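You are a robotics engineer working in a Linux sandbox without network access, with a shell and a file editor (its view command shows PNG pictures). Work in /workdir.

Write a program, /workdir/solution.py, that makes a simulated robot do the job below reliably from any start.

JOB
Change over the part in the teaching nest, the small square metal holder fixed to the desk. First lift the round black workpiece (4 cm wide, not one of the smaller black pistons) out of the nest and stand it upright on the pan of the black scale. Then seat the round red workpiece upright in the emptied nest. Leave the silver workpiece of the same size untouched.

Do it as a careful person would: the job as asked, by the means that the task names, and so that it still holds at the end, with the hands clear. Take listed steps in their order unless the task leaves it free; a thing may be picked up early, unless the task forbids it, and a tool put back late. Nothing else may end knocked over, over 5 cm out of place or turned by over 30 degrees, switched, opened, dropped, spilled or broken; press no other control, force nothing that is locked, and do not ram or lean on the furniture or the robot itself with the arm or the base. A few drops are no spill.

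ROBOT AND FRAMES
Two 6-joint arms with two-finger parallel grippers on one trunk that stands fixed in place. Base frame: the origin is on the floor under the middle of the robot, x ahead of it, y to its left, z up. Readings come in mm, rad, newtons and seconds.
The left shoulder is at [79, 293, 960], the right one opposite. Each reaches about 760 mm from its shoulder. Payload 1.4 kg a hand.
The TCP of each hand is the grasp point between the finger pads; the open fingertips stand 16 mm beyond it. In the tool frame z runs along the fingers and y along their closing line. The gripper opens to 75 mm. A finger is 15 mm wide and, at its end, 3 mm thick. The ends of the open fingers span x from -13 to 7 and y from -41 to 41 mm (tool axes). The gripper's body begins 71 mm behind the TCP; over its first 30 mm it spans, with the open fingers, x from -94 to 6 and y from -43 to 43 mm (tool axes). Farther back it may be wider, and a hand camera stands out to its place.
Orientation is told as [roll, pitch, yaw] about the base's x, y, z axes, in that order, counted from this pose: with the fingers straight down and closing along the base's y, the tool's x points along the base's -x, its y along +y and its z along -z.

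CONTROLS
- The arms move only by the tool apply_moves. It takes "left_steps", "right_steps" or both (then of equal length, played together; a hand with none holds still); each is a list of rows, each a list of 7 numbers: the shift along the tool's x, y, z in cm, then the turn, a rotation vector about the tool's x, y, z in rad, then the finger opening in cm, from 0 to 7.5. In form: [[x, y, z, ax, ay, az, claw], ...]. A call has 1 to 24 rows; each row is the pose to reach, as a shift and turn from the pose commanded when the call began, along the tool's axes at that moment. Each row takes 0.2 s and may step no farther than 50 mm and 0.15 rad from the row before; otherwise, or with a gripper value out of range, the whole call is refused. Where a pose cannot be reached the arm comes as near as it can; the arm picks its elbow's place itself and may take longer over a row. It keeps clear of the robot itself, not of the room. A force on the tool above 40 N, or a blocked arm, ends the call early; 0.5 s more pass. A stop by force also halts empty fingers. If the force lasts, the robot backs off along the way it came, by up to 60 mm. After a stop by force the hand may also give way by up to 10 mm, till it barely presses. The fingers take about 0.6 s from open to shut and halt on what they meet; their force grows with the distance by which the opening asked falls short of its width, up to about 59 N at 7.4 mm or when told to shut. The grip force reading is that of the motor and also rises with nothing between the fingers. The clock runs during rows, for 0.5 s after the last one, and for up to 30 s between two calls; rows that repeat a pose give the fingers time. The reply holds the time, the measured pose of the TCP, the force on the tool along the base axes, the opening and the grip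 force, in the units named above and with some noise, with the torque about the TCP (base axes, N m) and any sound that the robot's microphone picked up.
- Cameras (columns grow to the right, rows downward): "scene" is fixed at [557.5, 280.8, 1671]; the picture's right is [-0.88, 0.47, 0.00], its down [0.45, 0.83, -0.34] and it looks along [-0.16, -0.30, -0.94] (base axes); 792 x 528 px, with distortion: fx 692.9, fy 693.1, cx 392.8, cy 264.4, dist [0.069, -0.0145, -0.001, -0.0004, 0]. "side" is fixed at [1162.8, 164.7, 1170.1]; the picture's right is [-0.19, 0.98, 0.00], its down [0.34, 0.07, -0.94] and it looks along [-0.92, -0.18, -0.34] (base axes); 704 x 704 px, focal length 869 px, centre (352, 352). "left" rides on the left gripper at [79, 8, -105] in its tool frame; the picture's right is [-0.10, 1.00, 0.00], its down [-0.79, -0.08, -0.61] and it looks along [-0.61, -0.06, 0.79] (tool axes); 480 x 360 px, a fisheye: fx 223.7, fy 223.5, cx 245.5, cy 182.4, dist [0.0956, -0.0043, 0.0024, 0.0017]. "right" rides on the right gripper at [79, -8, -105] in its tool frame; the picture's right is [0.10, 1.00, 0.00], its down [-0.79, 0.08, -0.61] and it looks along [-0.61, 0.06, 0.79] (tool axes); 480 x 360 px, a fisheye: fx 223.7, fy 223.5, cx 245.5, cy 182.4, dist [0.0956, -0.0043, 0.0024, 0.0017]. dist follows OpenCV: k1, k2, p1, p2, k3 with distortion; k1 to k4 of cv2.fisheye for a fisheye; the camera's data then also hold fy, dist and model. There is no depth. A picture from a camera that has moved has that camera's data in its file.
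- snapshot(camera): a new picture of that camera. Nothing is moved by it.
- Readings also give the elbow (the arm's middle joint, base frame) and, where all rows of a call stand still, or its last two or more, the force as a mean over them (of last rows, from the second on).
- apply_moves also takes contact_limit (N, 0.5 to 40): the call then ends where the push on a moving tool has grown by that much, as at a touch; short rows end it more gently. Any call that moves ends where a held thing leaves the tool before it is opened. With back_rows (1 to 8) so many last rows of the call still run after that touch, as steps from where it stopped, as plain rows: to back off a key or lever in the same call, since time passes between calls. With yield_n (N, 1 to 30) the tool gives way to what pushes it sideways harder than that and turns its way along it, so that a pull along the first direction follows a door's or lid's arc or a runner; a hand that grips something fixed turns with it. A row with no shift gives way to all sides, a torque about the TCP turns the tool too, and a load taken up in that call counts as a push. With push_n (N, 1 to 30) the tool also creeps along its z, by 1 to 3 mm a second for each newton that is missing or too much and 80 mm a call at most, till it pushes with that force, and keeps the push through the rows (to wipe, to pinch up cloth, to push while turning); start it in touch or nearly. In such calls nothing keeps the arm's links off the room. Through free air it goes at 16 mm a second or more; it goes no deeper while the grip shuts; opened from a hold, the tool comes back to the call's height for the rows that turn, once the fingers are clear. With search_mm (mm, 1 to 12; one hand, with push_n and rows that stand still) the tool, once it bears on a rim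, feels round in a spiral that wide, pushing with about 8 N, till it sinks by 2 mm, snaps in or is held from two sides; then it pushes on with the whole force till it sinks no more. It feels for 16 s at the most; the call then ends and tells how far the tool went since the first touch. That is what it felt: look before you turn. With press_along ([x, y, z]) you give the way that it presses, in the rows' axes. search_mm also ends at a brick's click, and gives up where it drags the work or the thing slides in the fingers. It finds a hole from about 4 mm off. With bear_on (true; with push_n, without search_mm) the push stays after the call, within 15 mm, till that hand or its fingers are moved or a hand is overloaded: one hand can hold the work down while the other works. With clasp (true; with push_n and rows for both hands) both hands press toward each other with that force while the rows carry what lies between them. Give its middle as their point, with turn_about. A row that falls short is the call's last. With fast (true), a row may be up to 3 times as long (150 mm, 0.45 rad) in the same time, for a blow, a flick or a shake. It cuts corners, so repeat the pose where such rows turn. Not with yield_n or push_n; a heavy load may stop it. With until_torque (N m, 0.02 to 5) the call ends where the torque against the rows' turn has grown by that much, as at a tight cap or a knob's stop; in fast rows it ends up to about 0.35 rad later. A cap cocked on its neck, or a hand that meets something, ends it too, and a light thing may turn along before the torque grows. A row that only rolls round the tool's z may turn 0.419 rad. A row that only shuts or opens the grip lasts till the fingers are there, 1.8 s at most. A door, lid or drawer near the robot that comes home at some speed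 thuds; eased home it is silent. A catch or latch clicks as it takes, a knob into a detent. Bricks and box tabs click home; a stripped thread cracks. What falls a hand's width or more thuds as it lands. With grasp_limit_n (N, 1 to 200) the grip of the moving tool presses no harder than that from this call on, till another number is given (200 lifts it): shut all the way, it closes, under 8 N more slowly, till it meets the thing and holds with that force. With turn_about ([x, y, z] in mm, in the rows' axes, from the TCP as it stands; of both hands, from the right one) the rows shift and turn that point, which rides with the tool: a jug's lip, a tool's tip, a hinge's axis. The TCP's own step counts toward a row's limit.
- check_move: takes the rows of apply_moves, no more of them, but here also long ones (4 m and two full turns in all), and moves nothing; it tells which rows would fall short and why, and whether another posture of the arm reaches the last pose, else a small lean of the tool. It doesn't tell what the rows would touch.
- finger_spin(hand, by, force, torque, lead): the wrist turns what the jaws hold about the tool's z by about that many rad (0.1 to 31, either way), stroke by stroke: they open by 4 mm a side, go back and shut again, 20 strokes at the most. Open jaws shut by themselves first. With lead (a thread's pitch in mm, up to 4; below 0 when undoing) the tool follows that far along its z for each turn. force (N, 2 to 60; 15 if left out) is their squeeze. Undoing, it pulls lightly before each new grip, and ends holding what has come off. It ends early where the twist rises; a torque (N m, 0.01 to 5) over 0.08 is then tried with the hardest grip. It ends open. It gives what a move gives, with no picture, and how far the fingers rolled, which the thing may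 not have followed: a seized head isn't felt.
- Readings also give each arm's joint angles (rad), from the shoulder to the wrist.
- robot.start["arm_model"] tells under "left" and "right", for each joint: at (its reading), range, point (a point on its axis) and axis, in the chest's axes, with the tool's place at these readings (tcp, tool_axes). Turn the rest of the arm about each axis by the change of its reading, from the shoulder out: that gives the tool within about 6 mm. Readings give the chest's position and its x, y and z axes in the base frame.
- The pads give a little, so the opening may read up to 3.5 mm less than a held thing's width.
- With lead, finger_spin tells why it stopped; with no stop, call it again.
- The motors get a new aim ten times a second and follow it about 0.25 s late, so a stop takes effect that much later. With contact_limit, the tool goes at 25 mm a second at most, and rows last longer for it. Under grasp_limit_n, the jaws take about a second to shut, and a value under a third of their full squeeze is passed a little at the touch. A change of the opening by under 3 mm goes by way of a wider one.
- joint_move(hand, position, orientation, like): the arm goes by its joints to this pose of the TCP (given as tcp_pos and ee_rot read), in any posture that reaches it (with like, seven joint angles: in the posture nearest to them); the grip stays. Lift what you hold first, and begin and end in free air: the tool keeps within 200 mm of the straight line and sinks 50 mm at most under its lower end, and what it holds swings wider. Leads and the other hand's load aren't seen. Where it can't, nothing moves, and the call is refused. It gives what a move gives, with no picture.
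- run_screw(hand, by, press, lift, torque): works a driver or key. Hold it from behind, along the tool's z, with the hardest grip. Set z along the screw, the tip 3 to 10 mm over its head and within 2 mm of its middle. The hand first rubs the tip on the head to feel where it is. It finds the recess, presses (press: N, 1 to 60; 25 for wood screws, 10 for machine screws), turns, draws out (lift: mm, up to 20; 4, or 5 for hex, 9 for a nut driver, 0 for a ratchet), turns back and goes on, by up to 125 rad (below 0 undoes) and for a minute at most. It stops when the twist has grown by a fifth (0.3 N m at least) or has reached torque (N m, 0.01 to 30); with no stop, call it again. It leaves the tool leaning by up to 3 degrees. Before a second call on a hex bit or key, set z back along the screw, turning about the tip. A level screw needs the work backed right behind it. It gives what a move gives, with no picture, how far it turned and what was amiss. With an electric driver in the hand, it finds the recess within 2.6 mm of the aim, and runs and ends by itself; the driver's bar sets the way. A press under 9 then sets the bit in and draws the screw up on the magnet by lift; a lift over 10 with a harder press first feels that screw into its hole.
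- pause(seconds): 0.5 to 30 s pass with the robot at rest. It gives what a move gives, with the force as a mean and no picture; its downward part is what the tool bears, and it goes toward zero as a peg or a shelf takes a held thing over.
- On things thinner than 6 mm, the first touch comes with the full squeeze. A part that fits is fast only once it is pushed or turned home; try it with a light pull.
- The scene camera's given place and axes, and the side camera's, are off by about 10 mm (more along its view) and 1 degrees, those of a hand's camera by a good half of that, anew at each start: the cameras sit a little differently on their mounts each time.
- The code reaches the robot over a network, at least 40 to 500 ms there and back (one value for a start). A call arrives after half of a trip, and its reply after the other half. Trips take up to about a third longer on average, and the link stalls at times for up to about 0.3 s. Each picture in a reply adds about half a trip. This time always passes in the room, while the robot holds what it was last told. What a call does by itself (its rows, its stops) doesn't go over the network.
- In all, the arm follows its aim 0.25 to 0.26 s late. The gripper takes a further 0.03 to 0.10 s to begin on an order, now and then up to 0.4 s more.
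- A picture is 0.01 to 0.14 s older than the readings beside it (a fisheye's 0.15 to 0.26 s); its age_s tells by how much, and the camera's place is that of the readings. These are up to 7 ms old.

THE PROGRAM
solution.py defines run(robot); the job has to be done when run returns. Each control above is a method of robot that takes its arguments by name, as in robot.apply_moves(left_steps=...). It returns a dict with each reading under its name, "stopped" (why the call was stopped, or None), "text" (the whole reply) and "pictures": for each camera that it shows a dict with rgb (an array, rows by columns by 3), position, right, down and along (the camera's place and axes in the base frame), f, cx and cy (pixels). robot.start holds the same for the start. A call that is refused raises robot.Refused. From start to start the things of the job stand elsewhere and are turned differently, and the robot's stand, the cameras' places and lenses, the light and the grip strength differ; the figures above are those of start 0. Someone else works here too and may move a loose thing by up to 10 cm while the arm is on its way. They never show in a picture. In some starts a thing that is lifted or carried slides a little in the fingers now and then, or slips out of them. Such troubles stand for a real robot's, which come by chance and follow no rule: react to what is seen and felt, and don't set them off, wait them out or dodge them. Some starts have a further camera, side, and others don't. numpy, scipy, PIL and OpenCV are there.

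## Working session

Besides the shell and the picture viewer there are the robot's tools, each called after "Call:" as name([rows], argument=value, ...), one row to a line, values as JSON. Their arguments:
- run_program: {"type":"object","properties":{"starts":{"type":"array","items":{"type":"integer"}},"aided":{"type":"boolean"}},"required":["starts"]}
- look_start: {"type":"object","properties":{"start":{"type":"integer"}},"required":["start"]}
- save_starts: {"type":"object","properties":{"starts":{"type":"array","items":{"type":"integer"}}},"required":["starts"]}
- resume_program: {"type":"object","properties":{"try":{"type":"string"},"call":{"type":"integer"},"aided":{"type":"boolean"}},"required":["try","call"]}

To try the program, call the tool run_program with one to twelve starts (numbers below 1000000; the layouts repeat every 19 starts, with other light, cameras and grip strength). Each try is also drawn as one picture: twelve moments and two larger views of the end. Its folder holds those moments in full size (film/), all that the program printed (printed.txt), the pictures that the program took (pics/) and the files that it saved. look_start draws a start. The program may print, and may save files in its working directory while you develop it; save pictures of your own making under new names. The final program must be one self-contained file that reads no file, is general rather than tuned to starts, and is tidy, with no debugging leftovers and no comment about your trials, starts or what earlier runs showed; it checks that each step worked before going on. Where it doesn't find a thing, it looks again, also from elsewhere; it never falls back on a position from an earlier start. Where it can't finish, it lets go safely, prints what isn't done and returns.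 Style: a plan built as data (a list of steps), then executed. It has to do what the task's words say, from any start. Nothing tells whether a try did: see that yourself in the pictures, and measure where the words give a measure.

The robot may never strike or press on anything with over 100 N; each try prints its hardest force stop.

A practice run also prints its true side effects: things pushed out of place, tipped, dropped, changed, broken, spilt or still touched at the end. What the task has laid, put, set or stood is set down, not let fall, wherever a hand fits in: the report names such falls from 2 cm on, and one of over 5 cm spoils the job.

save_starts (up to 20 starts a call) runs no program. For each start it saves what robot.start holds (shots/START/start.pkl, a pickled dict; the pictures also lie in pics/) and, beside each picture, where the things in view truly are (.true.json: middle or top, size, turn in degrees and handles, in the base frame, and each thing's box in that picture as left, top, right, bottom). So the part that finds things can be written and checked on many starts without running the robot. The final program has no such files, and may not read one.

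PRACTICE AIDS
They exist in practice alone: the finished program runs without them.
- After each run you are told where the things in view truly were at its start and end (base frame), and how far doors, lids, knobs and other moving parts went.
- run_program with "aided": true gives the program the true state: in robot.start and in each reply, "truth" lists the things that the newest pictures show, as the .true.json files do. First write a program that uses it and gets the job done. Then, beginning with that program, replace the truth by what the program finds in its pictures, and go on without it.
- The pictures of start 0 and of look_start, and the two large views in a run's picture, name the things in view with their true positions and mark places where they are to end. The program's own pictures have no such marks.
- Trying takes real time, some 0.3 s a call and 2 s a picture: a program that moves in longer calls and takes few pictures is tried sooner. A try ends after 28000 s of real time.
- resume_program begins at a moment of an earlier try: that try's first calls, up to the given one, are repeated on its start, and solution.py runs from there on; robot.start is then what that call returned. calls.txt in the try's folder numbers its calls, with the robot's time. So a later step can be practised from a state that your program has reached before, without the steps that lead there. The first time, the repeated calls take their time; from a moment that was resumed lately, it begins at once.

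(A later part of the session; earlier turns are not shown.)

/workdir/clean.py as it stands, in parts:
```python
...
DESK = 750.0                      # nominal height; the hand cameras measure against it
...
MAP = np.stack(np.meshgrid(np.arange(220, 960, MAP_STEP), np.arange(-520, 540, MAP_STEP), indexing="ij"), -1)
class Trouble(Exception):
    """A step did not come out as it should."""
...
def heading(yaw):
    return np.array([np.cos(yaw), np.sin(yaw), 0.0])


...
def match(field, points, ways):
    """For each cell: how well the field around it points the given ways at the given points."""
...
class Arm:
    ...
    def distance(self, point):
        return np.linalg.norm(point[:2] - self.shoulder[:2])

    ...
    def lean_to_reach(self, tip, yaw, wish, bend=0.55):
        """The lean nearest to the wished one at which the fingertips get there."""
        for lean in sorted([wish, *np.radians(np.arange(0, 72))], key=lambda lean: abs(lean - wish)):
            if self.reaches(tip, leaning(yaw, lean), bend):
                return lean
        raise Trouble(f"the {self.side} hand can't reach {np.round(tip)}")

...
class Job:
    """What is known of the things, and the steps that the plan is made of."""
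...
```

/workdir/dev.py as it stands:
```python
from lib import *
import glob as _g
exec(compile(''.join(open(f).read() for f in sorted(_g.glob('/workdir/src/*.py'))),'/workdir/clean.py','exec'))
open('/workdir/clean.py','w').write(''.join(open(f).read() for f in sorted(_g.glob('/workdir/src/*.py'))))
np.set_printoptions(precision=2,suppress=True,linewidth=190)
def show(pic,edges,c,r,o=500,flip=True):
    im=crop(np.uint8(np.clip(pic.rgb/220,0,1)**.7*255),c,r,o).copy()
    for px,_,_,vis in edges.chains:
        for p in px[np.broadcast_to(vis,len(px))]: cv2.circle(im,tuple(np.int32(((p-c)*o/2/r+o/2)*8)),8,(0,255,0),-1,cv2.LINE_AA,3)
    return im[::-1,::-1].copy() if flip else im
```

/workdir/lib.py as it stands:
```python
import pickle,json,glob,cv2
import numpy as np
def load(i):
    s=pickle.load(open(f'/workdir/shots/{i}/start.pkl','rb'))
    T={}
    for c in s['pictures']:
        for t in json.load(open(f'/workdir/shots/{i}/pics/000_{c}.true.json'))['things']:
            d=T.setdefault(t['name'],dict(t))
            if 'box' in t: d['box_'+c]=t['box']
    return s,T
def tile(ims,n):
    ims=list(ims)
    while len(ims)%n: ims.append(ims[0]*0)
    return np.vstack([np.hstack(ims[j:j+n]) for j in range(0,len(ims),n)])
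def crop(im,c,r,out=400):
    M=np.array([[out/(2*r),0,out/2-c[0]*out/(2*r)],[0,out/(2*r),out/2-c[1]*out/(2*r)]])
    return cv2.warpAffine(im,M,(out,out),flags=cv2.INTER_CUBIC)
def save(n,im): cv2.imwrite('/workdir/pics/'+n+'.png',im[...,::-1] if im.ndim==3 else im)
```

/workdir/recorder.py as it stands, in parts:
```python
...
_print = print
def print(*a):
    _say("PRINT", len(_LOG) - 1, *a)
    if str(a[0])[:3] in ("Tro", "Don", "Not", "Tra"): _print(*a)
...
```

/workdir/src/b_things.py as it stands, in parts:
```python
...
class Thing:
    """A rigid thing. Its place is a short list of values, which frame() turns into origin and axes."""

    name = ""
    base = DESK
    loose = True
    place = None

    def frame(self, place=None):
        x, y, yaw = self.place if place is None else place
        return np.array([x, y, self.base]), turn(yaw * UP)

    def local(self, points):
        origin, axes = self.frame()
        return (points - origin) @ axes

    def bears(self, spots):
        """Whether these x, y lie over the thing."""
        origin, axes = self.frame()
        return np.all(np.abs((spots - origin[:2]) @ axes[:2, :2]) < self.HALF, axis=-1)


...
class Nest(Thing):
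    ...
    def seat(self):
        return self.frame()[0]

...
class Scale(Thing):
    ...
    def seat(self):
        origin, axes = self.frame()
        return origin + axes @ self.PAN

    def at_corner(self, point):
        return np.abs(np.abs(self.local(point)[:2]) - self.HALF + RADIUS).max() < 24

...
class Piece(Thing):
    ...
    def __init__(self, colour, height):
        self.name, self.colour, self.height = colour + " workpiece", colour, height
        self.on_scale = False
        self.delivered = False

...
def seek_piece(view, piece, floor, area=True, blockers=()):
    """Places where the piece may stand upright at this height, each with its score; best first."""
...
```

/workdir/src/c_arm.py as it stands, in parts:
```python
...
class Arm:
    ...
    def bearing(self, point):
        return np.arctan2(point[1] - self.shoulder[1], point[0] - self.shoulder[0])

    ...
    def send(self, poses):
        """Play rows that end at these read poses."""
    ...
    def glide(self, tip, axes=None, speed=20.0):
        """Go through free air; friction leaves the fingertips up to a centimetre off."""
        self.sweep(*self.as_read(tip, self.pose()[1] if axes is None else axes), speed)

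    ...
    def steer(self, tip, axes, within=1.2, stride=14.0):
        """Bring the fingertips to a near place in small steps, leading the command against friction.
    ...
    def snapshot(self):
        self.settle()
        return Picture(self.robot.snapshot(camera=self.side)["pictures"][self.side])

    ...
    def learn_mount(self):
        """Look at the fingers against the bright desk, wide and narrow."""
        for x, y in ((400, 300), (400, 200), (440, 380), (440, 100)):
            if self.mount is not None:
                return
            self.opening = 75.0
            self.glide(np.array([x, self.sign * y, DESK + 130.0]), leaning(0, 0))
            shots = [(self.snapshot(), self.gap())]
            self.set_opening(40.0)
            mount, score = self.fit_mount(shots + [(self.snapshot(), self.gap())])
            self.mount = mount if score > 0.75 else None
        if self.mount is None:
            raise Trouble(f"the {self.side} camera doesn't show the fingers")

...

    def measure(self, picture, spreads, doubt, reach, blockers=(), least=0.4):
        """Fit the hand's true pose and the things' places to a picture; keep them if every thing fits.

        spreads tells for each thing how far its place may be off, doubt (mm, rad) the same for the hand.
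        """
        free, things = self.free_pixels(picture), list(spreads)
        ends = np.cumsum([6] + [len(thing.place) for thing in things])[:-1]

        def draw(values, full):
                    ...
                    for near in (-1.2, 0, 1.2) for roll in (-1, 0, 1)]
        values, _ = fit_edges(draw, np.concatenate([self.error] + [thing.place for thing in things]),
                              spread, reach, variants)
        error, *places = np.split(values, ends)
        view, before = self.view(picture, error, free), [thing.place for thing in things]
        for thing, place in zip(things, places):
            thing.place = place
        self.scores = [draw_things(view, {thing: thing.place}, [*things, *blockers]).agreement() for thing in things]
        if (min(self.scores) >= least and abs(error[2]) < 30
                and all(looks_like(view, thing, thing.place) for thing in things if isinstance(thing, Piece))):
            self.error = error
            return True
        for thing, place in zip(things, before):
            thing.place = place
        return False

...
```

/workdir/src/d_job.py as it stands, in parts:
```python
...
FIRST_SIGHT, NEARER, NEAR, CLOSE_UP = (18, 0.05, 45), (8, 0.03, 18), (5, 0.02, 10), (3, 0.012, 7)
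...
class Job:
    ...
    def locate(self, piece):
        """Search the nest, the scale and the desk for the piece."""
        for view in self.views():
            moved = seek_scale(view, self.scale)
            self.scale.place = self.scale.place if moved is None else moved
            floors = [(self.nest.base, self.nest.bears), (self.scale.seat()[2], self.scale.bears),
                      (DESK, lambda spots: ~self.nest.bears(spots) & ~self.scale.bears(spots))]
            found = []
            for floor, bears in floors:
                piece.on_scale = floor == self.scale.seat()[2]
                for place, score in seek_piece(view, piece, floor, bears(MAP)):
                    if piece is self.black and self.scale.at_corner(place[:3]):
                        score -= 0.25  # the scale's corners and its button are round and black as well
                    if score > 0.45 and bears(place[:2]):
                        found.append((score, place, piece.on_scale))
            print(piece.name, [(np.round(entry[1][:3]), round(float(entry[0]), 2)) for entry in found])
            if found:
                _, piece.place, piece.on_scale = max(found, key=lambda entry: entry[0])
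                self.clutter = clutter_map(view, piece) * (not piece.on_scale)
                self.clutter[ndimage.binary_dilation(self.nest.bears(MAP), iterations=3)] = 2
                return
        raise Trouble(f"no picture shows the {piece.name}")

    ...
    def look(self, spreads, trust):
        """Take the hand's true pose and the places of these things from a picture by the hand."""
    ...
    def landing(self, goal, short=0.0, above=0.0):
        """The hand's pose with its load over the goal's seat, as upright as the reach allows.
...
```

Call:
run_program(starts=[108,113,117,100,114,119,102,111,112,103,107,110])

```text
start 108: the program ran to its end; ended at 229 s after 170 calls; force stops 0; side effects: none; picture: runs/016_start108/film.png
truly, at the start (base frame, mm): black workpiece middle [685.0, -15.0, 799.0], turned -90.0 degrees; parts scale pan top [648.0, -155.0, 768.0], turned -90.0 degrees; red workpiece middle [539.0, 2.0, 762.0], turned 76.0 degrees; teaching nest on the desk top [685.0, -15.0, 788.0], turned -90.0 degrees; silver workpiece middle [515.0, 260.0, 762.0], turned 158.0 degrees; parts scale tare button middle [544.0, -210.0, 769.0], slid to -0.0 (shut 0.0, open 2.0); parts scale middle [630.0, -155.0, 759.0], turned -90.0 degrees
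truly, at the end (base frame, mm): black workpiece middle [651.0, -156.0, 779.0], turned -110.0 degrees; parts scale pan top [648.0, -155.0, 768.0], turned -90.0 degrees; red workpiece middle [686.0, -15.0, 800.0], turned 73.0 degrees; teaching nest on the desk top [685.0, -15.0, 788.0], turned -90.0 degrees; silver workpiece middle [515.0, 260.0, 762.0], turned 158.0 degrees; parts scale tare button middle [544.0, -210.0, 769.0], slid to -0.0 (shut 0.0, open 2.0)
truly, parts that move: parts scale tare button slides from 0 (shut) to 2 (open) mm: -0 at the start, -0 to -0 on the way, -0 at the end; feed key slides from 0 (shut) to 2 (open) mm: -0 at the start, -0 to -0 on the way, -0 at the end
Trouble in 'stand the black workpiece on the scale': the right hand was stopped: stopped in row 15 (right hand): the held thing left the tool; the commanded pose is now the measured one
Trouble in 'pick up the red workpiece': the right hand was stopped: stopped in row 10 (right hand): the held thing left the tool; the commanded pose is now the measured one
Done.

start 113: the program ran to its end; ended at 172 s after 145 calls; force stops 0; side effects: none; picture: runs/016_start113/film.png
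truly, at the start (base frame, mm): black workpiece middle [635.0, -15.0, 799.0], turned -90.0 degrees; parts scale pan top [598.0, -155.0, 768.0], turned -90.0 degrees; red workpiece middle [543.0, 101.0, 762.0], turned -135.0 degrees; teaching nest on the desk top [635.0, -15.0, 788.0], turned -90.0 degrees; silver workpiece middle [403.0, -15.0, 762.0], turned -82.0 degrees; parts scale tare button middle [494.0, -210.0, 769.0], slid to -0.0 (shut 0.0, open 2.0); parts scale middle [580.0, -155.0, 759.0], turned -90.0 degrees; marker pen middle [690.0, 50.0, 759.0], turned -2.0 degrees
truly, at the end (base frame, mm): black workpiece middle [605.0, -154.0, 779.0], turned -101.0 degrees; parts scale pan top [598.0, -155.0, 768.0], turned -90.0 degrees; red workpiece middle [636.0, -13.0, 800.0], turned -153.0 degrees; teaching nest on the desk top [635.0, -15.0, 788.0], turned -90.0 degrees; silver workpiece middle [403.0, -15.0, 762.0], turned -82.0 degrees; parts scale tare button middle [494.0, -210.0, 769.0], slid to -0.0 (shut 0.0, open 2.0); parts scale middle [580.0, -155.0, 759.0], turned -90.0 degrees
truly, parts that move: parts scale tare button slides from 0 (shut) to 2 (open) mm: -0 at the start, -0 to -0 on the way, -0 at the end; swing key slides from 0 (shut) to 2 (open) mm: -0 at the start, -0 to -0 on the way, -0 at the end; test key slides from 0 (shut) to 2 (open) mm: -0 at the start, -0 to -0 on the way, -0 at the end; feed key slides from 0 (shut) to 2 (open) mm: -0 at the start, -0 to -0 on the way, -0 at the end
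Done.

start 117: the program ran to its end; ended at 164 s after 124 calls; force stops 0; side effects: none; picture: runs/016_start117/film.png
truly, at the start (base frame, mm): black workpiece middle [635.0, 85.0, 799.0], turned -90.0 degrees; parts scale pan top [598.0, -55.0, 768.0], turned -90.0 degrees; red workpiece middle [502.0, 269.0, 762.0], turned 36.0 degrees; teaching nest on the desk top [635.0, 85.0, 788.0], turned -90.0 degrees; silver workpiece middle [561.0, 162.0, 762.0], turned -53.0 degrees; parts scale tare button middle [494.0, -110.0, 769.0], slid to -0.0 (shut 0.0, open 2.0); parts scale middle [580.0, -55.0, 759.0], turned -90.0 degrees
truly, at the end (base frame, mm): black workpiece middle [595.0, -54.0, 779.0], turned -102.0 degrees; parts scale pan top [598.0, -55.0, 768.0], turned -90.0 degrees; red workpiece middle [634.0, 85.0, 800.0], turned 19.0 degrees; teaching nest on the desk top [635.0, 85.0, 788.0], turned -90.0 degrees; silver workpiece middle [561.0, 162.0, 762.0], turned -53.0 degrees; parts scale tare button middle [494.0, -110.0, 769.0], slid to -0.0 (shut 0.0, open 2.0)
truly, parts that move: parts scale tare button slides from 0 (shut) to 2 (open) mm: -0 at the start, -0 to -0 on the way, -0 at the end; feed key slides from 0 (shut) to 2 (open) mm: -0 at the start, -0 to -0 on the way, -0 at the end
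Done.

start 100: the program ran to its end; ended at 244 s after 165 calls; force stops 0; side effects: none; picture: runs/016_start100/film.png
truly, at the start (base frame, mm): black workpiece middle [685.0, 35.0, 799.0], turned -90.0 degrees; parts scale pan top [648.0, -105.0, 768.0], turned -90.0 degrees; red workpiece middle [635.0, 161.0, 762.0], turned 71.0 degrees; teaching nest on the desk top [685.0, 35.0, 788.0], turned -90.0 degrees; silver workpiece middle [548.0, 223.0, 762.0], turned 135.0 degrees; parts scale tare button middle [544.0, -160.0, 769.0], slid to -0.0 (shut 0.0, open 2.0); parts scale middle [630.0, -105.0, 759.0], turned -90.0 degrees
truly, at the end (base frame, mm): black workpiece middle [646.0, -106.0, 779.0], turned -102.0 degrees; parts scale pan top [648.0, -105.0, 768.0], turned -90.0 degrees; red workpiece middle [684.0, 35.0, 800.0], turned 65.0 degrees; teaching nest on the desk top [685.0, 35.0, 788.0], turned -90.0 degrees; silver workpiece middle [548.0, 223.0, 762.0], turned 135.0 degrees; parts scale tare button middle [544.0, -160.0, 769.0], slid to -0.0 (shut 0.0, open 2.0)
truly, parts that move: parts scale tare button slides from 0 (shut) to 2 (open) mm: -0 at the start, -0 to -0 on the way, -0 at the end; feed key slides from 0 (shut) to 2 (open) mm: -0 at the start, -0 to -0 on the way, -0 at the end
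Trouble in 'pick up the red workpiece': the red workpiece isn't where it was
Done.

start 114: the program ran to its end; ended at 188 s after 129 calls; force stops 0; side effects: none; picture: runs/016_start114/film.png
truly, at the start (base frame, mm): black workpiece middle [585.0, 35.0, 799.0], turned -90.0 degrees; parts scale pan top [548.0, -105.0, 768.0], turned -90.0 degrees; red workpiece middle [483.0, 130.0, 762.0], turned -30.0 degrees; teaching nest on the desk top [585.0, 35.0, 788.0], turned -90.0 degrees; silver workpiece middle [411.0, 271.0, 762.0], turned 92.0 degrees; parts scale tare button middle [444.0, -160.0, 769.0], slid to -0.0 (shut 0.0, open 2.0); parts scale middle [530.0, -105.0, 759.0], turned -90.0 degrees; marker pen middle [640.0, 100.0, 759.0], turned -2.0 degrees; silver piston middle [697.0, -35.0, 764.0], turned -90.0 degrees; grey workpiece pallet middle [645.0, -300.0, 756.0], turned -90.0 degrees; silver piston middle [697.0, 15.0, 764.0], turned -90.0 degrees
truly, at the end (base frame, mm): black workpiece middle [544.0, -104.0, 779.0], turned -102.0 degrees; parts scale pan top [548.0, -105.0, 768.0], turned -90.0 degrees; red workpiece middle [585.0, 35.0, 800.0], turned -23.0 degrees; teaching nest on the desk top [585.0, 35.0, 788.0], turned -90.0 degrees; silver workpiece middle [411.0, 271.0, 762.0], turned 92.0 degrees; parts scale tare button middle [444.0, -160.0, 769.0], slid to -0.0 (shut 0.0, open 2.0); parts scale middle [530.0, -105.0, 759.0], turned -90.0 degrees; cross screwdriver middle [585.0, -540.0, 765.0], turned -87.0 degrees
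truly, parts that move: parts scale tare button slides from 0 (shut) to 2 (open) mm: -0 at the start, -0 to -0 on the way, -0 at the end; feed key slides from 0 (shut) to 2 (open) mm: -0 at the start, -0 to -0 on the way, -0 at the end
Trouble in 'pick up the red workpiece': the red workpiece isn't where it was
Done.

start 119: the program ran to its end; ended at 219 s after 158 calls; force stops 0; side effects: none; picture: runs/016_start119/film.png
truly, at the start (base frame, mm): black workpiece middle [685.0, 35.0, 799.0], turned -90.0 degrees; parts scale pan top [648.0, -105.0, 768.0], turned -90.0 degrees; red workpiece middle [635.0, 161.0, 762.0], turned 71.0 degrees; teaching nest on the desk top [685.0, 35.0, 788.0], turned -90.0 degrees; silver workpiece middle [548.0, 223.0, 762.0], turned 135.0 degrees; parts scale tare button middle [544.0, -160.0, 769.0], slid to -0.0 (shut 0.0, open 2.0); parts scale middle [630.0, -105.0, 759.0], turned -90.0 degrees
truly, at the end (base frame, mm): black workpiece middle [653.0, -103.0, 779.0], turned -99.0 degrees; parts scale pan top [648.0, -105.0, 768.0], turned -90.0 degrees; red workpiece middle [683.0, 35.0, 800.0], turned 74.0 degrees; teaching nest on the desk top [685.0, 35.0, 788.0], turned -90.0 degrees; silver workpiece middle [548.0, 223.0, 762.0], turned 135.0 degrees; parts scale tare button middle [544.0, -160.0, 769.0], slid to -0.0 (shut 0.0, open 2.0)
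truly, parts that move: parts scale tare button slides from 0 (shut) to 2 (open) mm: -0 at the start, -0 to -0 on the way, -0 at the end; feed key slides from 0 (shut) to 2 (open) mm: -0 at the start, -0 to -0 on the way, -0 at the end; test key slides from 0 (shut) to 2 (open) mm: -0 at the start, -0 to -0 on the way, -0 at the end; swing key slides from 0 (shut) to 2 (open) mm: -0 at the start, -0 to -0 on the way, -0 at the end
Trouble in 'pick up the red workpiece': the left hand was stopped: stopped in row 10 (left hand): the held thing left the tool; the commanded pose is now the measured one
Trouble in 'pick up the red workpiece': the red workpiece isn't where it was
Done.

start 102: the program ran to its end; ended at 184 s after 124 calls; force stops 0; side effects: none; picture: runs/016_start102/film.png
truly, at the start (base frame, mm): black workpiece middle [685.0, 85.0, 799.0], turned -90.0 degrees; parts scale pan top [648.0, -55.0, 768.0], turned -90.0 degrees; red workpiece middle [438.0, 80.0, 762.0], turned 14.0 degrees; teaching nest on the desk top [685.0, 85.0, 788.0], turned -90.0 degrees; silver workpiece middle [489.0, 346.0, 762.0], turned 42.0 degrees; parts scale tare button middle [544.0, -110.0, 769.0], slid to -0.0 (shut 0.0, open 2.0); parts scale middle [630.0, -55.0, 759.0], turned -90.0 degrees
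truly, at the end (base frame, mm): black workpiece middle [642.0, -56.0, 779.0], turned -103.0 degrees; parts scale pan top [648.0, -55.0, 768.0], turned -90.0 degrees; red workpiece middle [687.0, 85.0, 800.0], turned 25.0 degrees; teaching nest on the desk top [685.0, 85.0, 788.0], turned -90.0 degrees; silver workpiece middle [489.0, 346.0, 762.0], turned 42.0 degrees; parts scale tare button middle [544.0, -110.0, 769.0], slid to -0.0 (shut 0.0, open 2.0)
truly, parts that move: parts scale tare button slides from 0 (shut) to 2 (open) mm: -0 at the start, -0 to -0 on the way, -0 at the end; feed key slides from 0 (shut) to 2 (open) mm: -0 at the start, -0 to -0 on the way, -0 at the end
Done.

start 111: the program ran to its end; ended at 189 s after 144 calls; force stops 0; side effects: none; picture: runs/016_start111/film.png
truly, at the start (base frame, mm): black workpiece middle [635.0, -15.0, 799.0], turned -90.0 degrees; parts scale pan top [598.0, -155.0, 768.0], turned -90.0 degrees; red workpiece middle [576.0, 102.0, 762.0], turned -118.0 degrees; teaching nest on the desk top [635.0, -15.0, 788.0], turned -90.0 degrees; silver workpiece middle [506.0, 218.0, 762.0], turned 33.0 degrees; parts scale tare button middle [494.0, -210.0, 769.0], slid to -0.0 (shut 0.0, open 2.0); parts scale middle [580.0, -155.0, 759.0], turned -90.0 degrees
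truly, at the end (base frame, mm): black workpiece middle [601.0, -155.0, 779.0], turned -102.0 degrees; parts scale pan top [598.0, -155.0, 768.0], turned -90.0 degrees; red workpiece middle [636.0, -14.0, 800.0], turned -125.0 degrees; teaching nest on the desk top [635.0, -15.0, 788.0], turned -90.0 degrees; silver workpiece middle [506.0, 218.0, 762.0], turned 33.0 degrees; parts scale tare button middle [494.0, -210.0, 769.0], slid to -0.0 (shut 0.0, open 2.0); parts scale middle [580.0, -155.0, 759.0], turned -90.0 degrees
truly, parts that move: parts scale tare button slides from 0 (shut) to 2 (open) mm: -0 at the start, -0 to -0 on the way, -0 at the end; feed key slides from 0 (shut) to 2 (open) mm: -0 at the start, -0 to -0 on the way, -0 at the end; swing key slides from 0 (shut) to 2 (open) mm: -0 at the start, -0 to -0 on the way, -0 at the end; test key slides from 0 (shut) to 2 (open) mm: -0 at the start, -0 to -0 on the way, -0 at the end
Trouble in 'pick up the red workpiece': the red workpiece isn't where it was
Done.

start 112: the program ran to its end; ended at 186 s after 155 calls; force stops 0; side effects: none; picture: runs/016_start112/film.png
truly, at the start (base frame, mm): black workpiece middle [585.0, 35.0, 799.0], turned -90.0 degrees; parts scale pan top [548.0, -105.0, 768.0], turned -90.0 degrees; red workpiece middle [511.0, 137.0, 762.0], turned -80.0 degrees; teaching nest on the desk top [585.0, 35.0, 788.0], turned -90.0 degrees; silver workpiece middle [342.0, 140.0, 762.0], turned -23.0 degrees; parts scale tare button middle [444.0, -160.0, 769.0], slid to -0.0 (shut 0.0, open 2.0); parts scale middle [530.0, -105.0, 759.0], turned -90.0 degrees; marker pen middle [640.0, 100.0, 759.0], turned -2.0 degrees; silver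 piston middle [697.0, 15.0, 764.0], turned -90.0 degrees
truly, at the end (base frame, mm): black workpiece middle [551.0, -104.0, 779.0], turned -96.0 degrees; parts scale pan top [548.0, -105.0, 768.0], turned -90.0 degrees; red workpiece middle [585.0, 36.0, 800.0], turned -86.0 degrees; teaching nest on the desk top [585.0, 35.0, 788.0], turned -90.0 degrees; silver workpiece middle [342.0, 140.0, 762.0], turned -23.0 degrees; parts scale tare button middle [444.0, -160.0, 769.0], slid to -0.0 (shut 0.0, open 2.0); parts scale middle [530.0, -105.0, 759.0], turned -90.0 degrees
truly, parts that move: parts scale tare button slides from 0 (shut) to 2 (open) mm: -0 at the start, -0 to -0 on the way, -0 at the end; swing key slides from 0 (shut) to 2 (open) mm: -0 at the start, -0 to -0 on the way, -0 at the end; test key slides from 0 (shut) to 2 (open) mm: -0 at the start, -0 to -0 on the way, -0 at the end; feed key slides from 0 (shut) to 2 (open) mm: -0 at the start, -0 to -0 on the way, -0 at the end
Done.

start 103: the program ran to its end; ended at 209 s after 153 calls; force stops 0; side effects: none; picture: runs/016_start103/film.png
truly, at the start (base frame, mm): black workpiece middle [585.0, -15.0, 799.0], turned -90.0 degrees; parts scale pan top [548.0, -155.0, 768.0], turned -90.0 degrees; red workpiece middle [436.0, 129.0, 762.0], turned -91.0 degrees; teaching nest on the desk top [585.0, -15.0, 788.0], turned -90.0 degrees; silver workpiece middle [375.0, 244.0, 762.0], turned -135.0 degrees; parts scale tare button middle [444.0, -210.0, 769.0], slid to -0.0 (shut 0.0, open 2.0); parts scale middle [530.0, -155.0, 759.0], turned -90.0 degrees; marker pen middle [640.0, 50.0, 759.0], turned -2.0 degrees
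truly, at the end (base frame, mm): black workpiece middle [551.0, -156.0, 779.0], turned -102.0 degrees; parts scale pan top [548.0, -155.0, 768.0], turned -90.0 degrees; red workpiece middle [585.0, -17.0, 800.0], turned -115.0 degrees; teaching nest on the desk top [585.0, -15.0, 788.0], turned -90.0 degrees; silver workpiece middle [375.0, 244.0, 762.0], turned -135.0 degrees; parts scale tare button middle [444.0, -210.0, 769.0], slid to -0.0 (shut 0.0, open 2.0); parts scale middle [530.0, -155.0, 759.0], turned -90.0 degrees
truly, parts that move: parts scale tare button slides from 0 (shut) to 2 (open) mm: -0 at the start, -0 to -0 on the way, -0 at the end; feed key slides from 0 (shut) to 2 (open) mm: -0 at the start, -0 to -0 on the way, -0 at the end; swing key slides from 0 (shut) to 2 (open) mm: -0 at the start, -0 to -0 on the way, -0 at the end; test key slides from 0 (shut) to 2 (open) mm: -0 at the start, -0 to -0 on the way, -0 at the end; laptop space key slides from 0 (shut) to 1 (open) mm: -0 at the start, -0 to -0 on the way, -0 at the end
Trouble in 'pick up the red workpiece': the red workpiece isn't where it was
Done.

start 107: the program ran to its end; ended at 154 s after 122 calls; force stops 0; side effects: none; picture: runs/016_start107/film.png
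truly, at the start (base frame, mm): black workpiece middle [635.0, 35.0, 799.0], turned -90.0 degrees; parts scale pan top [598.0, -105.0, 768.0], turned -90.0 degrees; red workpiece middle [372.0, 107.0, 762.0], turned 133.0 degrees; teaching nest on the desk top [635.0, 35.0, 788.0], turned -90.0 degrees; silver workpiece middle [544.0, 201.0, 762.0], turned -132.0 degrees; parts scale tare button middle [494.0, -160.0, 769.0], slid to -0.0 (shut 0.0, open 2.0); parts scale middle [580.0, -105.0, 759.0], turned -90.0 degrees; marker pen middle [690.0, 100.0, 759.0], turned -2.0 degrees
truly, at the end (base frame, mm): black workpiece middle [602.0, -105.0, 779.0], turned -96.0 degrees; parts scale pan top [598.0, -105.0, 768.0], turned -90.0 degrees; red workpiece middle [637.0, 33.0, 800.0], turned 139.0 degrees; teaching nest on the desk top [635.0, 35.0, 788.0], turned -90.0 degrees; silver workpiece middle [544.0, 201.0, 762.0], turned -132.0 degrees; parts scale tare button middle [494.0, -160.0, 769.0], slid to -0.0 (shut 0.0, open 2.0)
truly, parts that move: parts scale tare button slides from 0 (shut) to 2 (open) mm: -0 at the start, -0 to -0 on the way, -0 at the end; swing key slides from 0 (shut) to 2 (open) mm: -0 at the start, -0 to -0 on the way, -0 at the end; feed key slides from 0 (shut) to 2 (open) mm: -0 at the start, -0 to -0 on the way, -0 at the end
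Done.

start 110: the program ran to its end; ended at 168 s after 125 calls; force stops 0; side effects: none; picture: runs/016_start110/film.png
truly, at the start (base frame, mm): black workpiece middle [679.0, 31.0, 799.0], turned 13.0 degrees; parts scale pan top [648.0, -105.0, 768.0], turned -90.0 degrees; red workpiece middle [420.0, 115.0, 762.0], turned -15.0 degrees; teaching nest on the desk top [685.0, 35.0, 788.0], turned -90.0 degrees; silver workpiece middle [540.0, 302.0, 762.0], turned 28.0 degrees; parts scale tare button middle [544.0, -160.0, 769.0], slid to -0.0 (shut 0.0, open 2.0); parts scale middle [630.0, -105.0, 759.0], turned -90.0 degrees
truly, at the end (base frame, mm): black workpiece middle [644.0, -107.0, 779.0], turned 2.0 degrees; parts scale pan top [648.0, -105.0, 768.0], turned -90.0 degrees; red workpiece middle [683.0, 37.0, 800.0], turned -13.0 degrees; teaching nest on the desk top [685.0, 35.0, 788.0], turned -90.0 degrees; silver workpiece middle [540.0, 302.0, 762.0], turned 28.0 degrees; parts scale tare button middle [544.0, -160.0, 769.0], slid to -0.0 (shut 0.0, open 2.0)
truly, parts that move: parts scale tare button slides from 0 (shut) to 2 (open) mm: -0 at the start, -0 to -0 on the way, -0 at the end; feed key slides from 0 (shut) to 2 (open) mm: -0 at the start, -0 to -0 on the way, -0 at the end; test key slides from 0 (shut) to 2 (open) mm: -0 at the start, -0 to -0 on the way, -0 at the end
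Done.
```

```bash
cd /workdir; rm -rf src_v14; cp -r src src_v16; cat > brief2.py <<'E'
import sys,glob,re
for f in sorted(glob.glob(f'/workdir/runs/{sys.argv[1]}*/log.txt')):
    T=open(f).read().splitlines();sc={};fails=[];st=[];out=[]
    for l in T:
        m=re.match(r"(\d+) measure \w+ \[(.*?)\] (\w+) \[(.*?)\]",l)
        if m:
            if m[3]=='True':
                for n,v in zip(m[2].replace("'",'').split(', '),m[4].split()): sc.setdefault(n[:1],[]).append(float(v))
            else: fails.append(m[1])
        m=re.match(r"(\d+) steer (\w+) (\d+)",l)
        if m and (m[2]!='True' or int(m[3])>8): st.append(m[1]+':'+m[3]+('' if m[2]=='True' else '!'))
        if ' mount ' in l: sc.setdefault('m',[]).append(100*float(l.split()[-1]))
        if l.startswith('PRINT'):
            if 'Trouble' in l: out.append(l.split()[1]+'T:'+('moved' if 'where it was' in l else 'slip' if 'left the tool' in l or "don't hold" in l else l[-50:]))
            elif 'workpiece [' in l: out.append(l.split()[2][0]+'='+'/'.join(re.findall(r"\), (\d\.\d+)\)",l)))
            elif 'yaw off' in l and abs(float(l.split()[4]))>9: out.append('yaw'+l.split()[4])
            elif ' down ' in l: out.append('d')
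    print(f.split('/')[-2][9:],*[f'{k}{int(min(v))}' for k,v in sc.items()],'F',*fails,'S',*st,'|',*out,*[l[:60] for l in T if 'TEXT' in l])
E
python brief2.py 016; grep -h -B3 -A6 "STOP" runs/016_start108/log.txt runs/016_start119/log.txt | cut -c1-150
```

```text
100 m84 b67 n66 s56 r79 F 75 77 S | d r=0.9 yaw10.0 77T:moved r=0.83 yaw-10.0 d d b=0.8 r=0.81
102 m95 b70 n66 s60 r86 F S | d r=0.88 d b=0.69 r=0.87
103 m40 b60 n59 s82 r84 F 84 86 S | d r=0.97 86T:moved r=0.96 yaw10.0 d b=0.76 r=0.94
107 m89 b69 n54 s83 r86 F S | d r=0.94 d b=0.8 r=0.99
108 m93 b55 n59 s82 r88 F S | 31T:slip b=0.84 d r=0.96 109T:slip r=0.96 d b=0.82 r=0.96
110 m90 b57 n63 s59 r90 F S | d r=0.94 d b=0.93 r=0.88
111 m62 b68 n56 s82 r86 F 85 87 S | d r=0.91 87T:moved r=0.87 d b=0.63 r=0.8
112 m90 b69 n64 s80 r83 F S 81:12 | d r=0.76 d d b=0.65 r=0.79
113 m53 b68 n67 s86 r42 F 82 S 88:9 99:9 | d r=0.94 d b=0.97 r=0.84
114 m85 b52 n56 s64 r83 F 70 72 S | d r=0.95 yaw10.0 72T:moved r=0.95 d b=0.92 r=0.76
117 m96 b68 n65 s74 r90 F S | d r=0.95 d b=0.96 r=0.86
119 m82 b75 n56 s86 r84 F 96 98 S | d r=0.95 85T:slip r=0.95 98T:moved r=0.93 yaw-10.0 d b=0.98 r=0.83
25 measure right ['black', 'nest'] True [55. 60.] err [ 21.3 -11.4  -7.2] [-1.4  2.7 -0.6] tip [706.6 -15.7 801. ] [23.6 48.8] [array([707.8, -14.7]),
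28 glide [698.8 -19.1 844.5] miss [ -1.2  -1.6 -14.1]
30 load (0.78+0.78j) [ 6.7  0.  17.8] [ 0.  48.9] gap 38.2
   STOP 31 stopped in row 15 (right hand): the held thing left the tool; the commanded pose is now the measured one
PRINT 31 Trouble in 'stand the black workpiece on the scale': the right hand was stopped: stopped in row 15 (right hand): the held thing left the tool
33 glide [ 603.3 -161.6  867. ] miss [-0.7 -0.2 -9.8]
PRINT 36 black workpiece [(array([ 630., -113.,  779.]), 0.84)]
PRINT 37 yaw off 0.0 40.0
37 glide [ 553.6 -138.4  872.5] miss [-3.1 -2.2  0.8]
39 measure right ['black'] True [76.] err [ 21.3 -11.4   0.3] [-1.3  3.2 -0.7] tip [ 550.4 -140.7  880.8] [17.8 38.9] [array([ 633. , -115.3])]
--
99 measure right ['red w'] True [97.] err [ 21.3 -11.4  -6.2] [-1.5  3.  -1.3] tip [555.9  -1.2 788.1] [30.8 45.5] [array([562.2,   0.8])]
100 steer True 5 miss [1.  0.9 1. ] lead [-1.4 -2.6 -7.6]
106 measure right ['red w'] True [92.] err [ 21.3 -11.4  -6.8] [-1.5  3.5 -1.3] tip [563.1   1.5 764.8] [30.9 45.5] [array([561.6,   1. ])]
   STOP 109 stopped in row 10 (right hand): the held thing left the tool; the commanded pose is now the measured one
PRINT 109 Trouble in 'pick up the red workpiece': the right hand was stopped: stopped in row 10 (right hand): the held thing left the tool; the comman
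111 glide [545.2  -8.4 867. ] miss [ -2.1  -1.8 -13. ]
PRINT 114 red workpiece [(array([555.,  -5., 762.]), 0.96)]
PRINT 115 yaw off 0.0 46.0
115 glide [486.6 -45.5 854.5] miss [-3.1 -2.1  0.7]
118 measure right ['red w'] True [98.] err [ 21.3 -11.4  -2.9] [-1.6  3.1 -1.1] tip [484.4 -46.5 859.8] [30.6 46.1] [array([558.3,  -0.6])]
--
77 measure left ['red w'] True [95.] err [ 0.   0.  -7.3] [ 1.9  3.1 -1.6] tip [635.  156.5 790. ] [-14.7  39.2] [array([638.7, 156. ])]
78 steer True 3 miss [-0.6 -0.6 -0.5] lead [ 2.   0.7 -3.2]
82 measure left ['red w'] True [93.] err [ 0.  0. -8.] [ 2.1  4.1 -1.7] tip [638.  155.4 763.3] [-14.9  38. ] [array([637.3, 154.4])]
   STOP 85 stopped in row 10 (left hand): the held thing left the tool; the commanded pose is now the measured one
PRINT 85 Trouble in 'pick up the red workpiece': the left hand was stopped: stopped in row 10 (left hand): the held thing left the tool; the commanded
87 glide [620.9 161.1 867. ] miss [ -3.1   1.2 -12.8]
PRINT 90 red workpiece [(array([619., 150., 762.]), 0.95)]
PRINT 91 yaw off 0.0 40.0
91 glide [541.9 170.8 854.5] miss [-2.5  1.3  2. ]
93 measure left ['red w'] True [97.] err [ 0.   0.  -2.9] [ 2.2  3.8 -1.8] tip [539.5 172.1 861.5] [-14.9  40. ] [array([636.9, 148.8])]
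```

```bash
cd /workdir; for f in runs/01[3-6]*/log.txt; do n=$(grep -c " mount " $f); if grep " mount " $f | awk '{if ($NF<0.86) x=1} END{exit !x}'; then echo $f $(grep " mount " $f | awk '{print $3, $NF}'); fi; done; grep -E "^(7[6-9]|8[0-9]|9[0-9]|1[01][0-9]) " runs/016_start113/log.txt | cut -c1-170; R=130 python v.py 016_start113 79 82 84 87 98
```

```text
runs/013_start10/log.txt right 0.57 right 0.3 right 0.94 left 0.83
runs/013_start16/log.txt right 0.82
runs/014_start18/log.txt right 0.72 right 0.48 right 0.96
runs/014_start8/log.txt right 0.64 right 0.32 right 0.96
runs/014_start9/log.txt right 0.67 right 0.34 right 0.96
runs/016_start100/log.txt left 0.84
runs/016_start103/log.txt right 0.66 right 0.4 right 0.96 left 0.83
runs/016_start111/log.txt right 0.74 right 0.62 right 0.96
runs/016_start113/log.txt right 0.75 right 0.53 right 0.97
runs/016_start114/log.txt left 0.85
runs/016_start119/log.txt right 0.97 left 0.82
77 glide [467.7  53.8 854.5] miss [-1.6 -3.2  2.9]
79 measure right ['red w'] True [98.] err [-17.6   6.5   5. ] [-0.6 -1.  -3.8] tip [466.4  51.  858.8] [40.3 40. ] [array([527. , 112.5])]
80 glide [504.3  92.8 812.5] miss [ 1.5 -1.   5. ]
82 measure right ['red w'] False [6.] err [-17.6   6.5   5. ] [-0.6 -1.  -3.8] tip [505.9  91.9 817.8] [40.9 40.5] [array([527. , 112.5])]
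84 measure right ['red w'] True [42.] err [-17.6   6.5  -8.8] [-0.8 -1.1 -3.7] tip [505.9  92.1 804. ] [41.  40.7] [array([574.5,  94.9])]
85 glide [571.5  92.3 786.5] miss [-0.6  1.9  6.2]
87 measure right ['red w'] True [42.] err [-17.6   6.5  -4.5] [-1.1 -1.4 -3.6] tip [571.1  94.3 797.4] [40.5 43.6] [array([588.7,  94.8])]
88 steer True 9 miss [-0.6 -0.9 -1.4] lead [ 2.2 -0.4  3.7]
98 measure right ['red w'] True [97.] err [-17.6   6.5   1.8] [-0.9 -0.4 -3.7] tip [587.9  93.7 769.4] [41.2 44.6] [array([604.1, 103.3])]
99 steer True 9 miss [-0.7 -0.6  1.4] lead [ 1.6 -0.3  1.2]
109 measure right ['red w'] True [97.] err [-17.6   6.5   2. ] [-0.7  0.2 -3.9] tip [603.3 102.4 766. ] [40.9 47.3] [array([604.5, 103.5])]
112 glide [594.1  94.5 844.5] miss [ -3.6  -1.3 -14.5]
114 load (0.92+0.92j) [13.2  0.1 20.7] [-0.4 47.7] gap 38.4
115 glide [566.7 -35.7 850.8] miss [ -4.1   1.3 -11.6]
117 load (0.74+0.74j) [12.8  0.2 21.1] [-1.4 46.9] gap 38.4
117 measure right ['nest'] True [71.] err [-19.    4.4   3. ] [-1.3 -1.3 -3.6] tip [561.4 -36.2 840.3] [28.3 46. ] [array([620.4,  -7.4])]
118 glide [617.2  -7.6 841.8] miss [-1.5 -0.9  2.4]
```

View /workdir/pics/a.png

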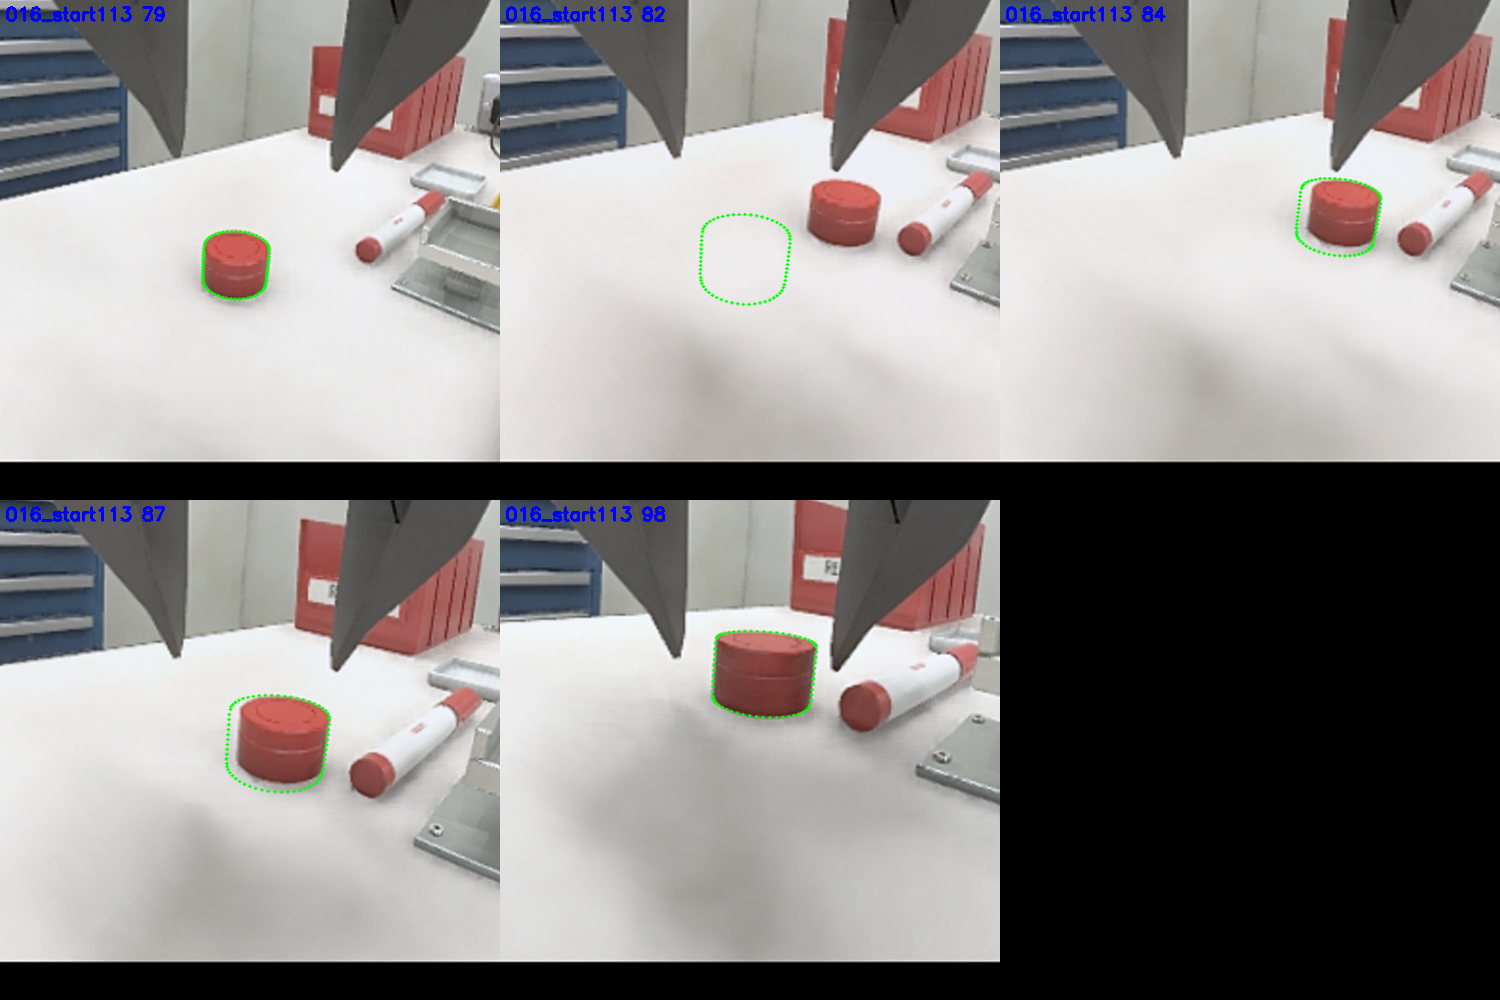

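```bash
cd /workdir; grep -h " mount " runs/016_start113/log.txt runs/016_start111/log.txt runs/014_start18/log.txt runs/016_start119/log.txt; python - <<'E'
from dev import *
ims=[]
for run,side in (('016_start113','right'),('016_start119','left'),('013_start16','right'),('016_start103','left')):
    L=pickle.load(open(f'runs/{run}/log.pkl','rb'))
    e=[x for x in L[1:] if x['kind']=='snapshot' and side in x['pictures']]
    ims+= [x['pictures'][side]['rgb'][:260,60:420] for x in e[:2]]
save('a',tile(ims,4))
E
```

```text
11 mount right [  85.3   -1.3 -117.2] 0.75
17 mount right [  85.2   -1.8 -117.6] 0.53
23 mount right [  85.1   -1.3 -116.5] 0.97
11 mount right [ 81.3  -4.7 -94.8] 0.74
18 mount right [ 81.   -4.5 -95.2] 0.62
24 mount right [ 81.1  -4.5 -94.8] 0.96
12 mount right [  72.7   -8.3 -102.3] 0.72
18 mount right [  73.2   -8.4 -103.5] 0.48
24 mount right [  73.    -8.3 -102.9] 0.96
11 mount right [ 71.5  -4.  -97.2] 0.97
68 mount left [ 78.    7.  -90.5] 0.82
```

View /workdir/pics/a.png

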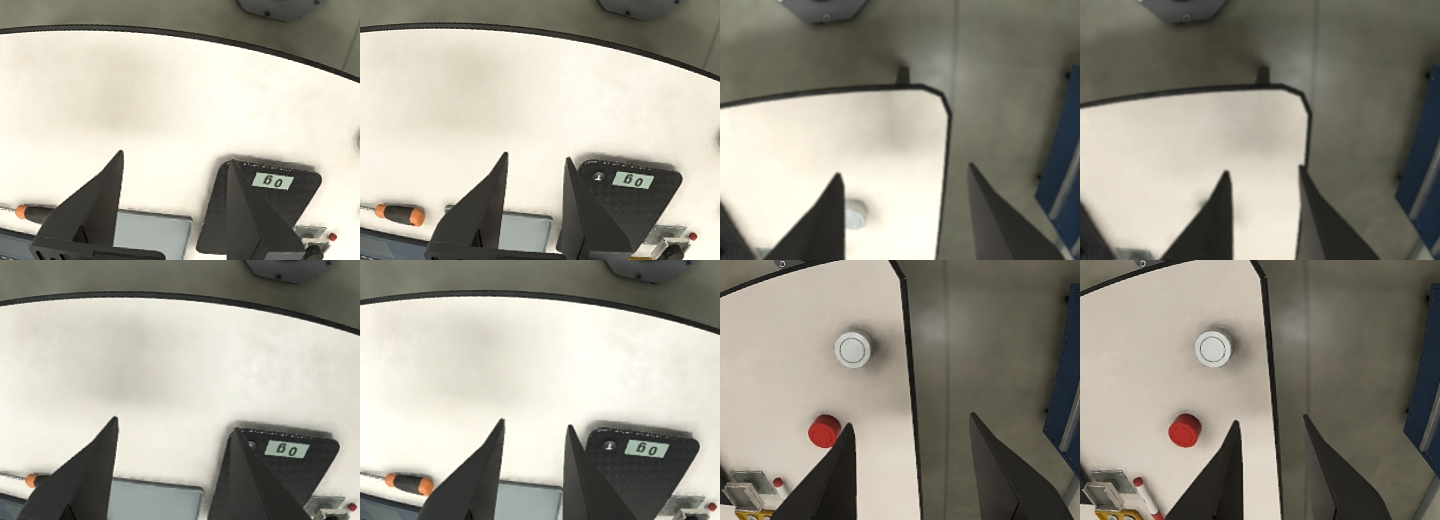

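```bash
cd /workdir; python - <<'E'
from dev import *
class R: pass
for i in range(19):
    s,T=load(i);r=R();r.start=s;j=Job(r)
    red=np.array(T['red workpiece']['centre']);n=np.array(T['teaching nest on the desk']['top'])
    a=min(j.arms.values(), key=lambda arm: max(arm.distance(red), arm.distance(n)))
    print(i,a.side[0],a.shoulder.round(),round(a.distance(red)),round(a.distance(n)),end=' | ')
a=j.arms['left'];print()
for bend in (.55,.3,.15):
  for z in (764.5,800.5):
    o=[]
    for d in range(520,740,20):
        try:o.append(round(np.degrees(a.lean_to_reach(np.r_[a.shoulder[:2],z+15]+d*heading(-.3),-.3,0,bend))))
        except Trouble:o.append(None)
    print(bend,z,o)
print(a.model['range'].T)
E
```

```text
0 l [ 60. 300. 919.] 456 588 | 1 l [ 60. 300. 919.] 447 614 | 2 l [ 60. 300. 919.] 477 679 | 3 l [ 60. 300. 919.] 443 614 | 4 l [ 60. 300. 919.] 395 633 | 5 l [ 60. 300. 919.] 592 679 | 6 l [ 60. 300. 919.] 452 614 | 7 l [ 60. 300. 919.] 437 661 | 8 r [  60. -300.  919.] 570 597 | 9 r [  60. -300.  919.] 523 597 | 10 r [  60. -300.  919.] 499 597 | 11 l [ 60. 300. 919.] 370 614 | 12 l [ 60. 300. 919.] 367 633 | 13 r [  60. -300.  919.] 566 687 | 14 l [ 60. 300. 919.] 498 633 | 15 l [ 60. 300. 919.] 405 679 | 16 r [  60. -300.  919.] 654 642 | 17 l [ 60. 300. 919.] 479 588 | 18 r [  60. -300.  919.] 628 642 | 
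0.55 764.5 [11, 15, 20, 24, 28, 33, 37, 42, 47, 52, 58]
0.55 800.5 [13, 17, 21, 25, 30, 34, 39, 43, 48, 53, 59]
0.3 764.5 [10, 14, 18, 23, 27, 31, 36, 41, 45, 51, 56]
0.3 800.5 [11, 16, 20, 24, 28, 33, 37, 42, 46, 51, 57]
0.15 764.5 [10, 14, 18, 23, 27, 31, 36, 41, 45, 51, 56]
0.15 800.5 [11, 15, 20, 24, 28, 33, 37, 42, 46, 51, 57]
[[-2.58 -1.54  0.    0.03 -1.54  0.03 -2.06]
 [ 3.02  2.06  0.    3.05  1.54  3.11  2.06]]
```

```bash
cd /workdir; python - <<'E'
p='src/b_things.py'; s=open(p).read()
s=s.replace('''    loose = True
    place = None
''','''    loose = True
    place = None
    least_match = 0.4  # share of its outline that a hand's picture has to show
''')
s=s.replace('''        self.on_scale = False
''','''        self.least_match = 0.55 if colour == "red" else 0.4
        self.on_scale = False
''')
open(p,'w').write(s)
p='src/c_arm.py'; s=open(p).read()
s=s.replace("((400, 300), (400, 200), (440, 380), (440, 100))","((400, 300), (440, 380), (400, 200), (440, 100))").replace("score > 0.75 else None","score > 0.7 else None")
s=s.replace("doubt, reach, blockers=(), least=0.4):","doubt, reach, blockers):")
s=s.replace('''        if (min(self.scores) >= least and abs(error[2]) < 30
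''','''        if (all(score >= thing.least_match for score, thing in zip(self.scores, things)) and abs(error[2]) < 30
                and np.linalg.norm(places[0][:2] - before[0][:2]) < 1.5 * doubt[0] + 10
''')
open(p,'w').write(s)
p='src/d_job.py'; s=open(p).read()
a=s.index("            floors = [(self.nest.base"); b=s.index("            print(piece.name")
s=s[:a]+'''            floors = [(self.nest.base, self.nest.bears, 0.45), (self.scale.seat()[2], self.scale.bears, 0.45),
                      (DESK, lambda spots: ~self.nest.bears(spots) & ~self.scale.bears(spots), 0.58)]
            found = []
            for floor, bears, least in floors:
                piece.on_scale = floor == self.scale.seat()[2]
                for place, score in seek_piece(view, piece, floor, bears(MAP)):
                    if piece is self.black and self.scale.at_corner(place[:3]):
                        score -= 0.25  # the scale's corners and its button are round and black as well
                    if score > least and bears(place[:2]):
                        found.append((score - least, place, piece.on_scale))
'''+s[b:]
open(p,'w').write(s)
E
cat > exp2.py <<'E'

# experiment: let go of the load at a chosen point of the carry
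_run0 = _run
def _run(robot):
    T = {t["name"]: t for t in robot.start["truth"]}
    key = int(round(T["silver workpiece"]["centre"][0]))
    what = CASES.get(key); _print("case", key, what)
    put0 = Job.put; done = []
    def put(s, piece, goal):
        if what and piece.colour == what[0] and not done and not piece.delivered:
            done.append(1); arm = s.arm
            if piece.colour == "red":
                tip, axes = s.landing(s.nest, 0, 42); arm.glide(tip - 62 * heading(arm.bearing(tip)), axes, 12.0)
                s.look({s.nest: [0, 0, 0]}, FIRST_SIGHT)
            tip, axes = s.landing(s.nest, 0, 35); tip = tip + [what[1], what[2], 0]
            arm.glide(tip, axes, 12.0); arm.steer(tip, axes, 2.5)
            arm.opening = 50; arm.send([arm.command] * 2); arm.opening = 24; arm.send([arm.command] * 4)
            r = robot.snapshot(camera=arm.side)
            _print("dropped", [(t["centre"], t.get("size")) for t in r["truth"] if t["name"] == piece.name], "nest", T["teaching nest on the desk"]["top"])
            raise Trouble("test drop")
        put0(s, piece, goal)
    Job.put = put
    _run0(robot)
CASES = {516: ("red", -38, 10), 561: ("red", 0, 14), 473: ("black", -10, -36), 523: ("red", 14, 0), 444: ("black", -5, -16), 478: ("red", -56, 25)}
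E
./build.sh exp2.py
```

```text
1176 solution.py
```

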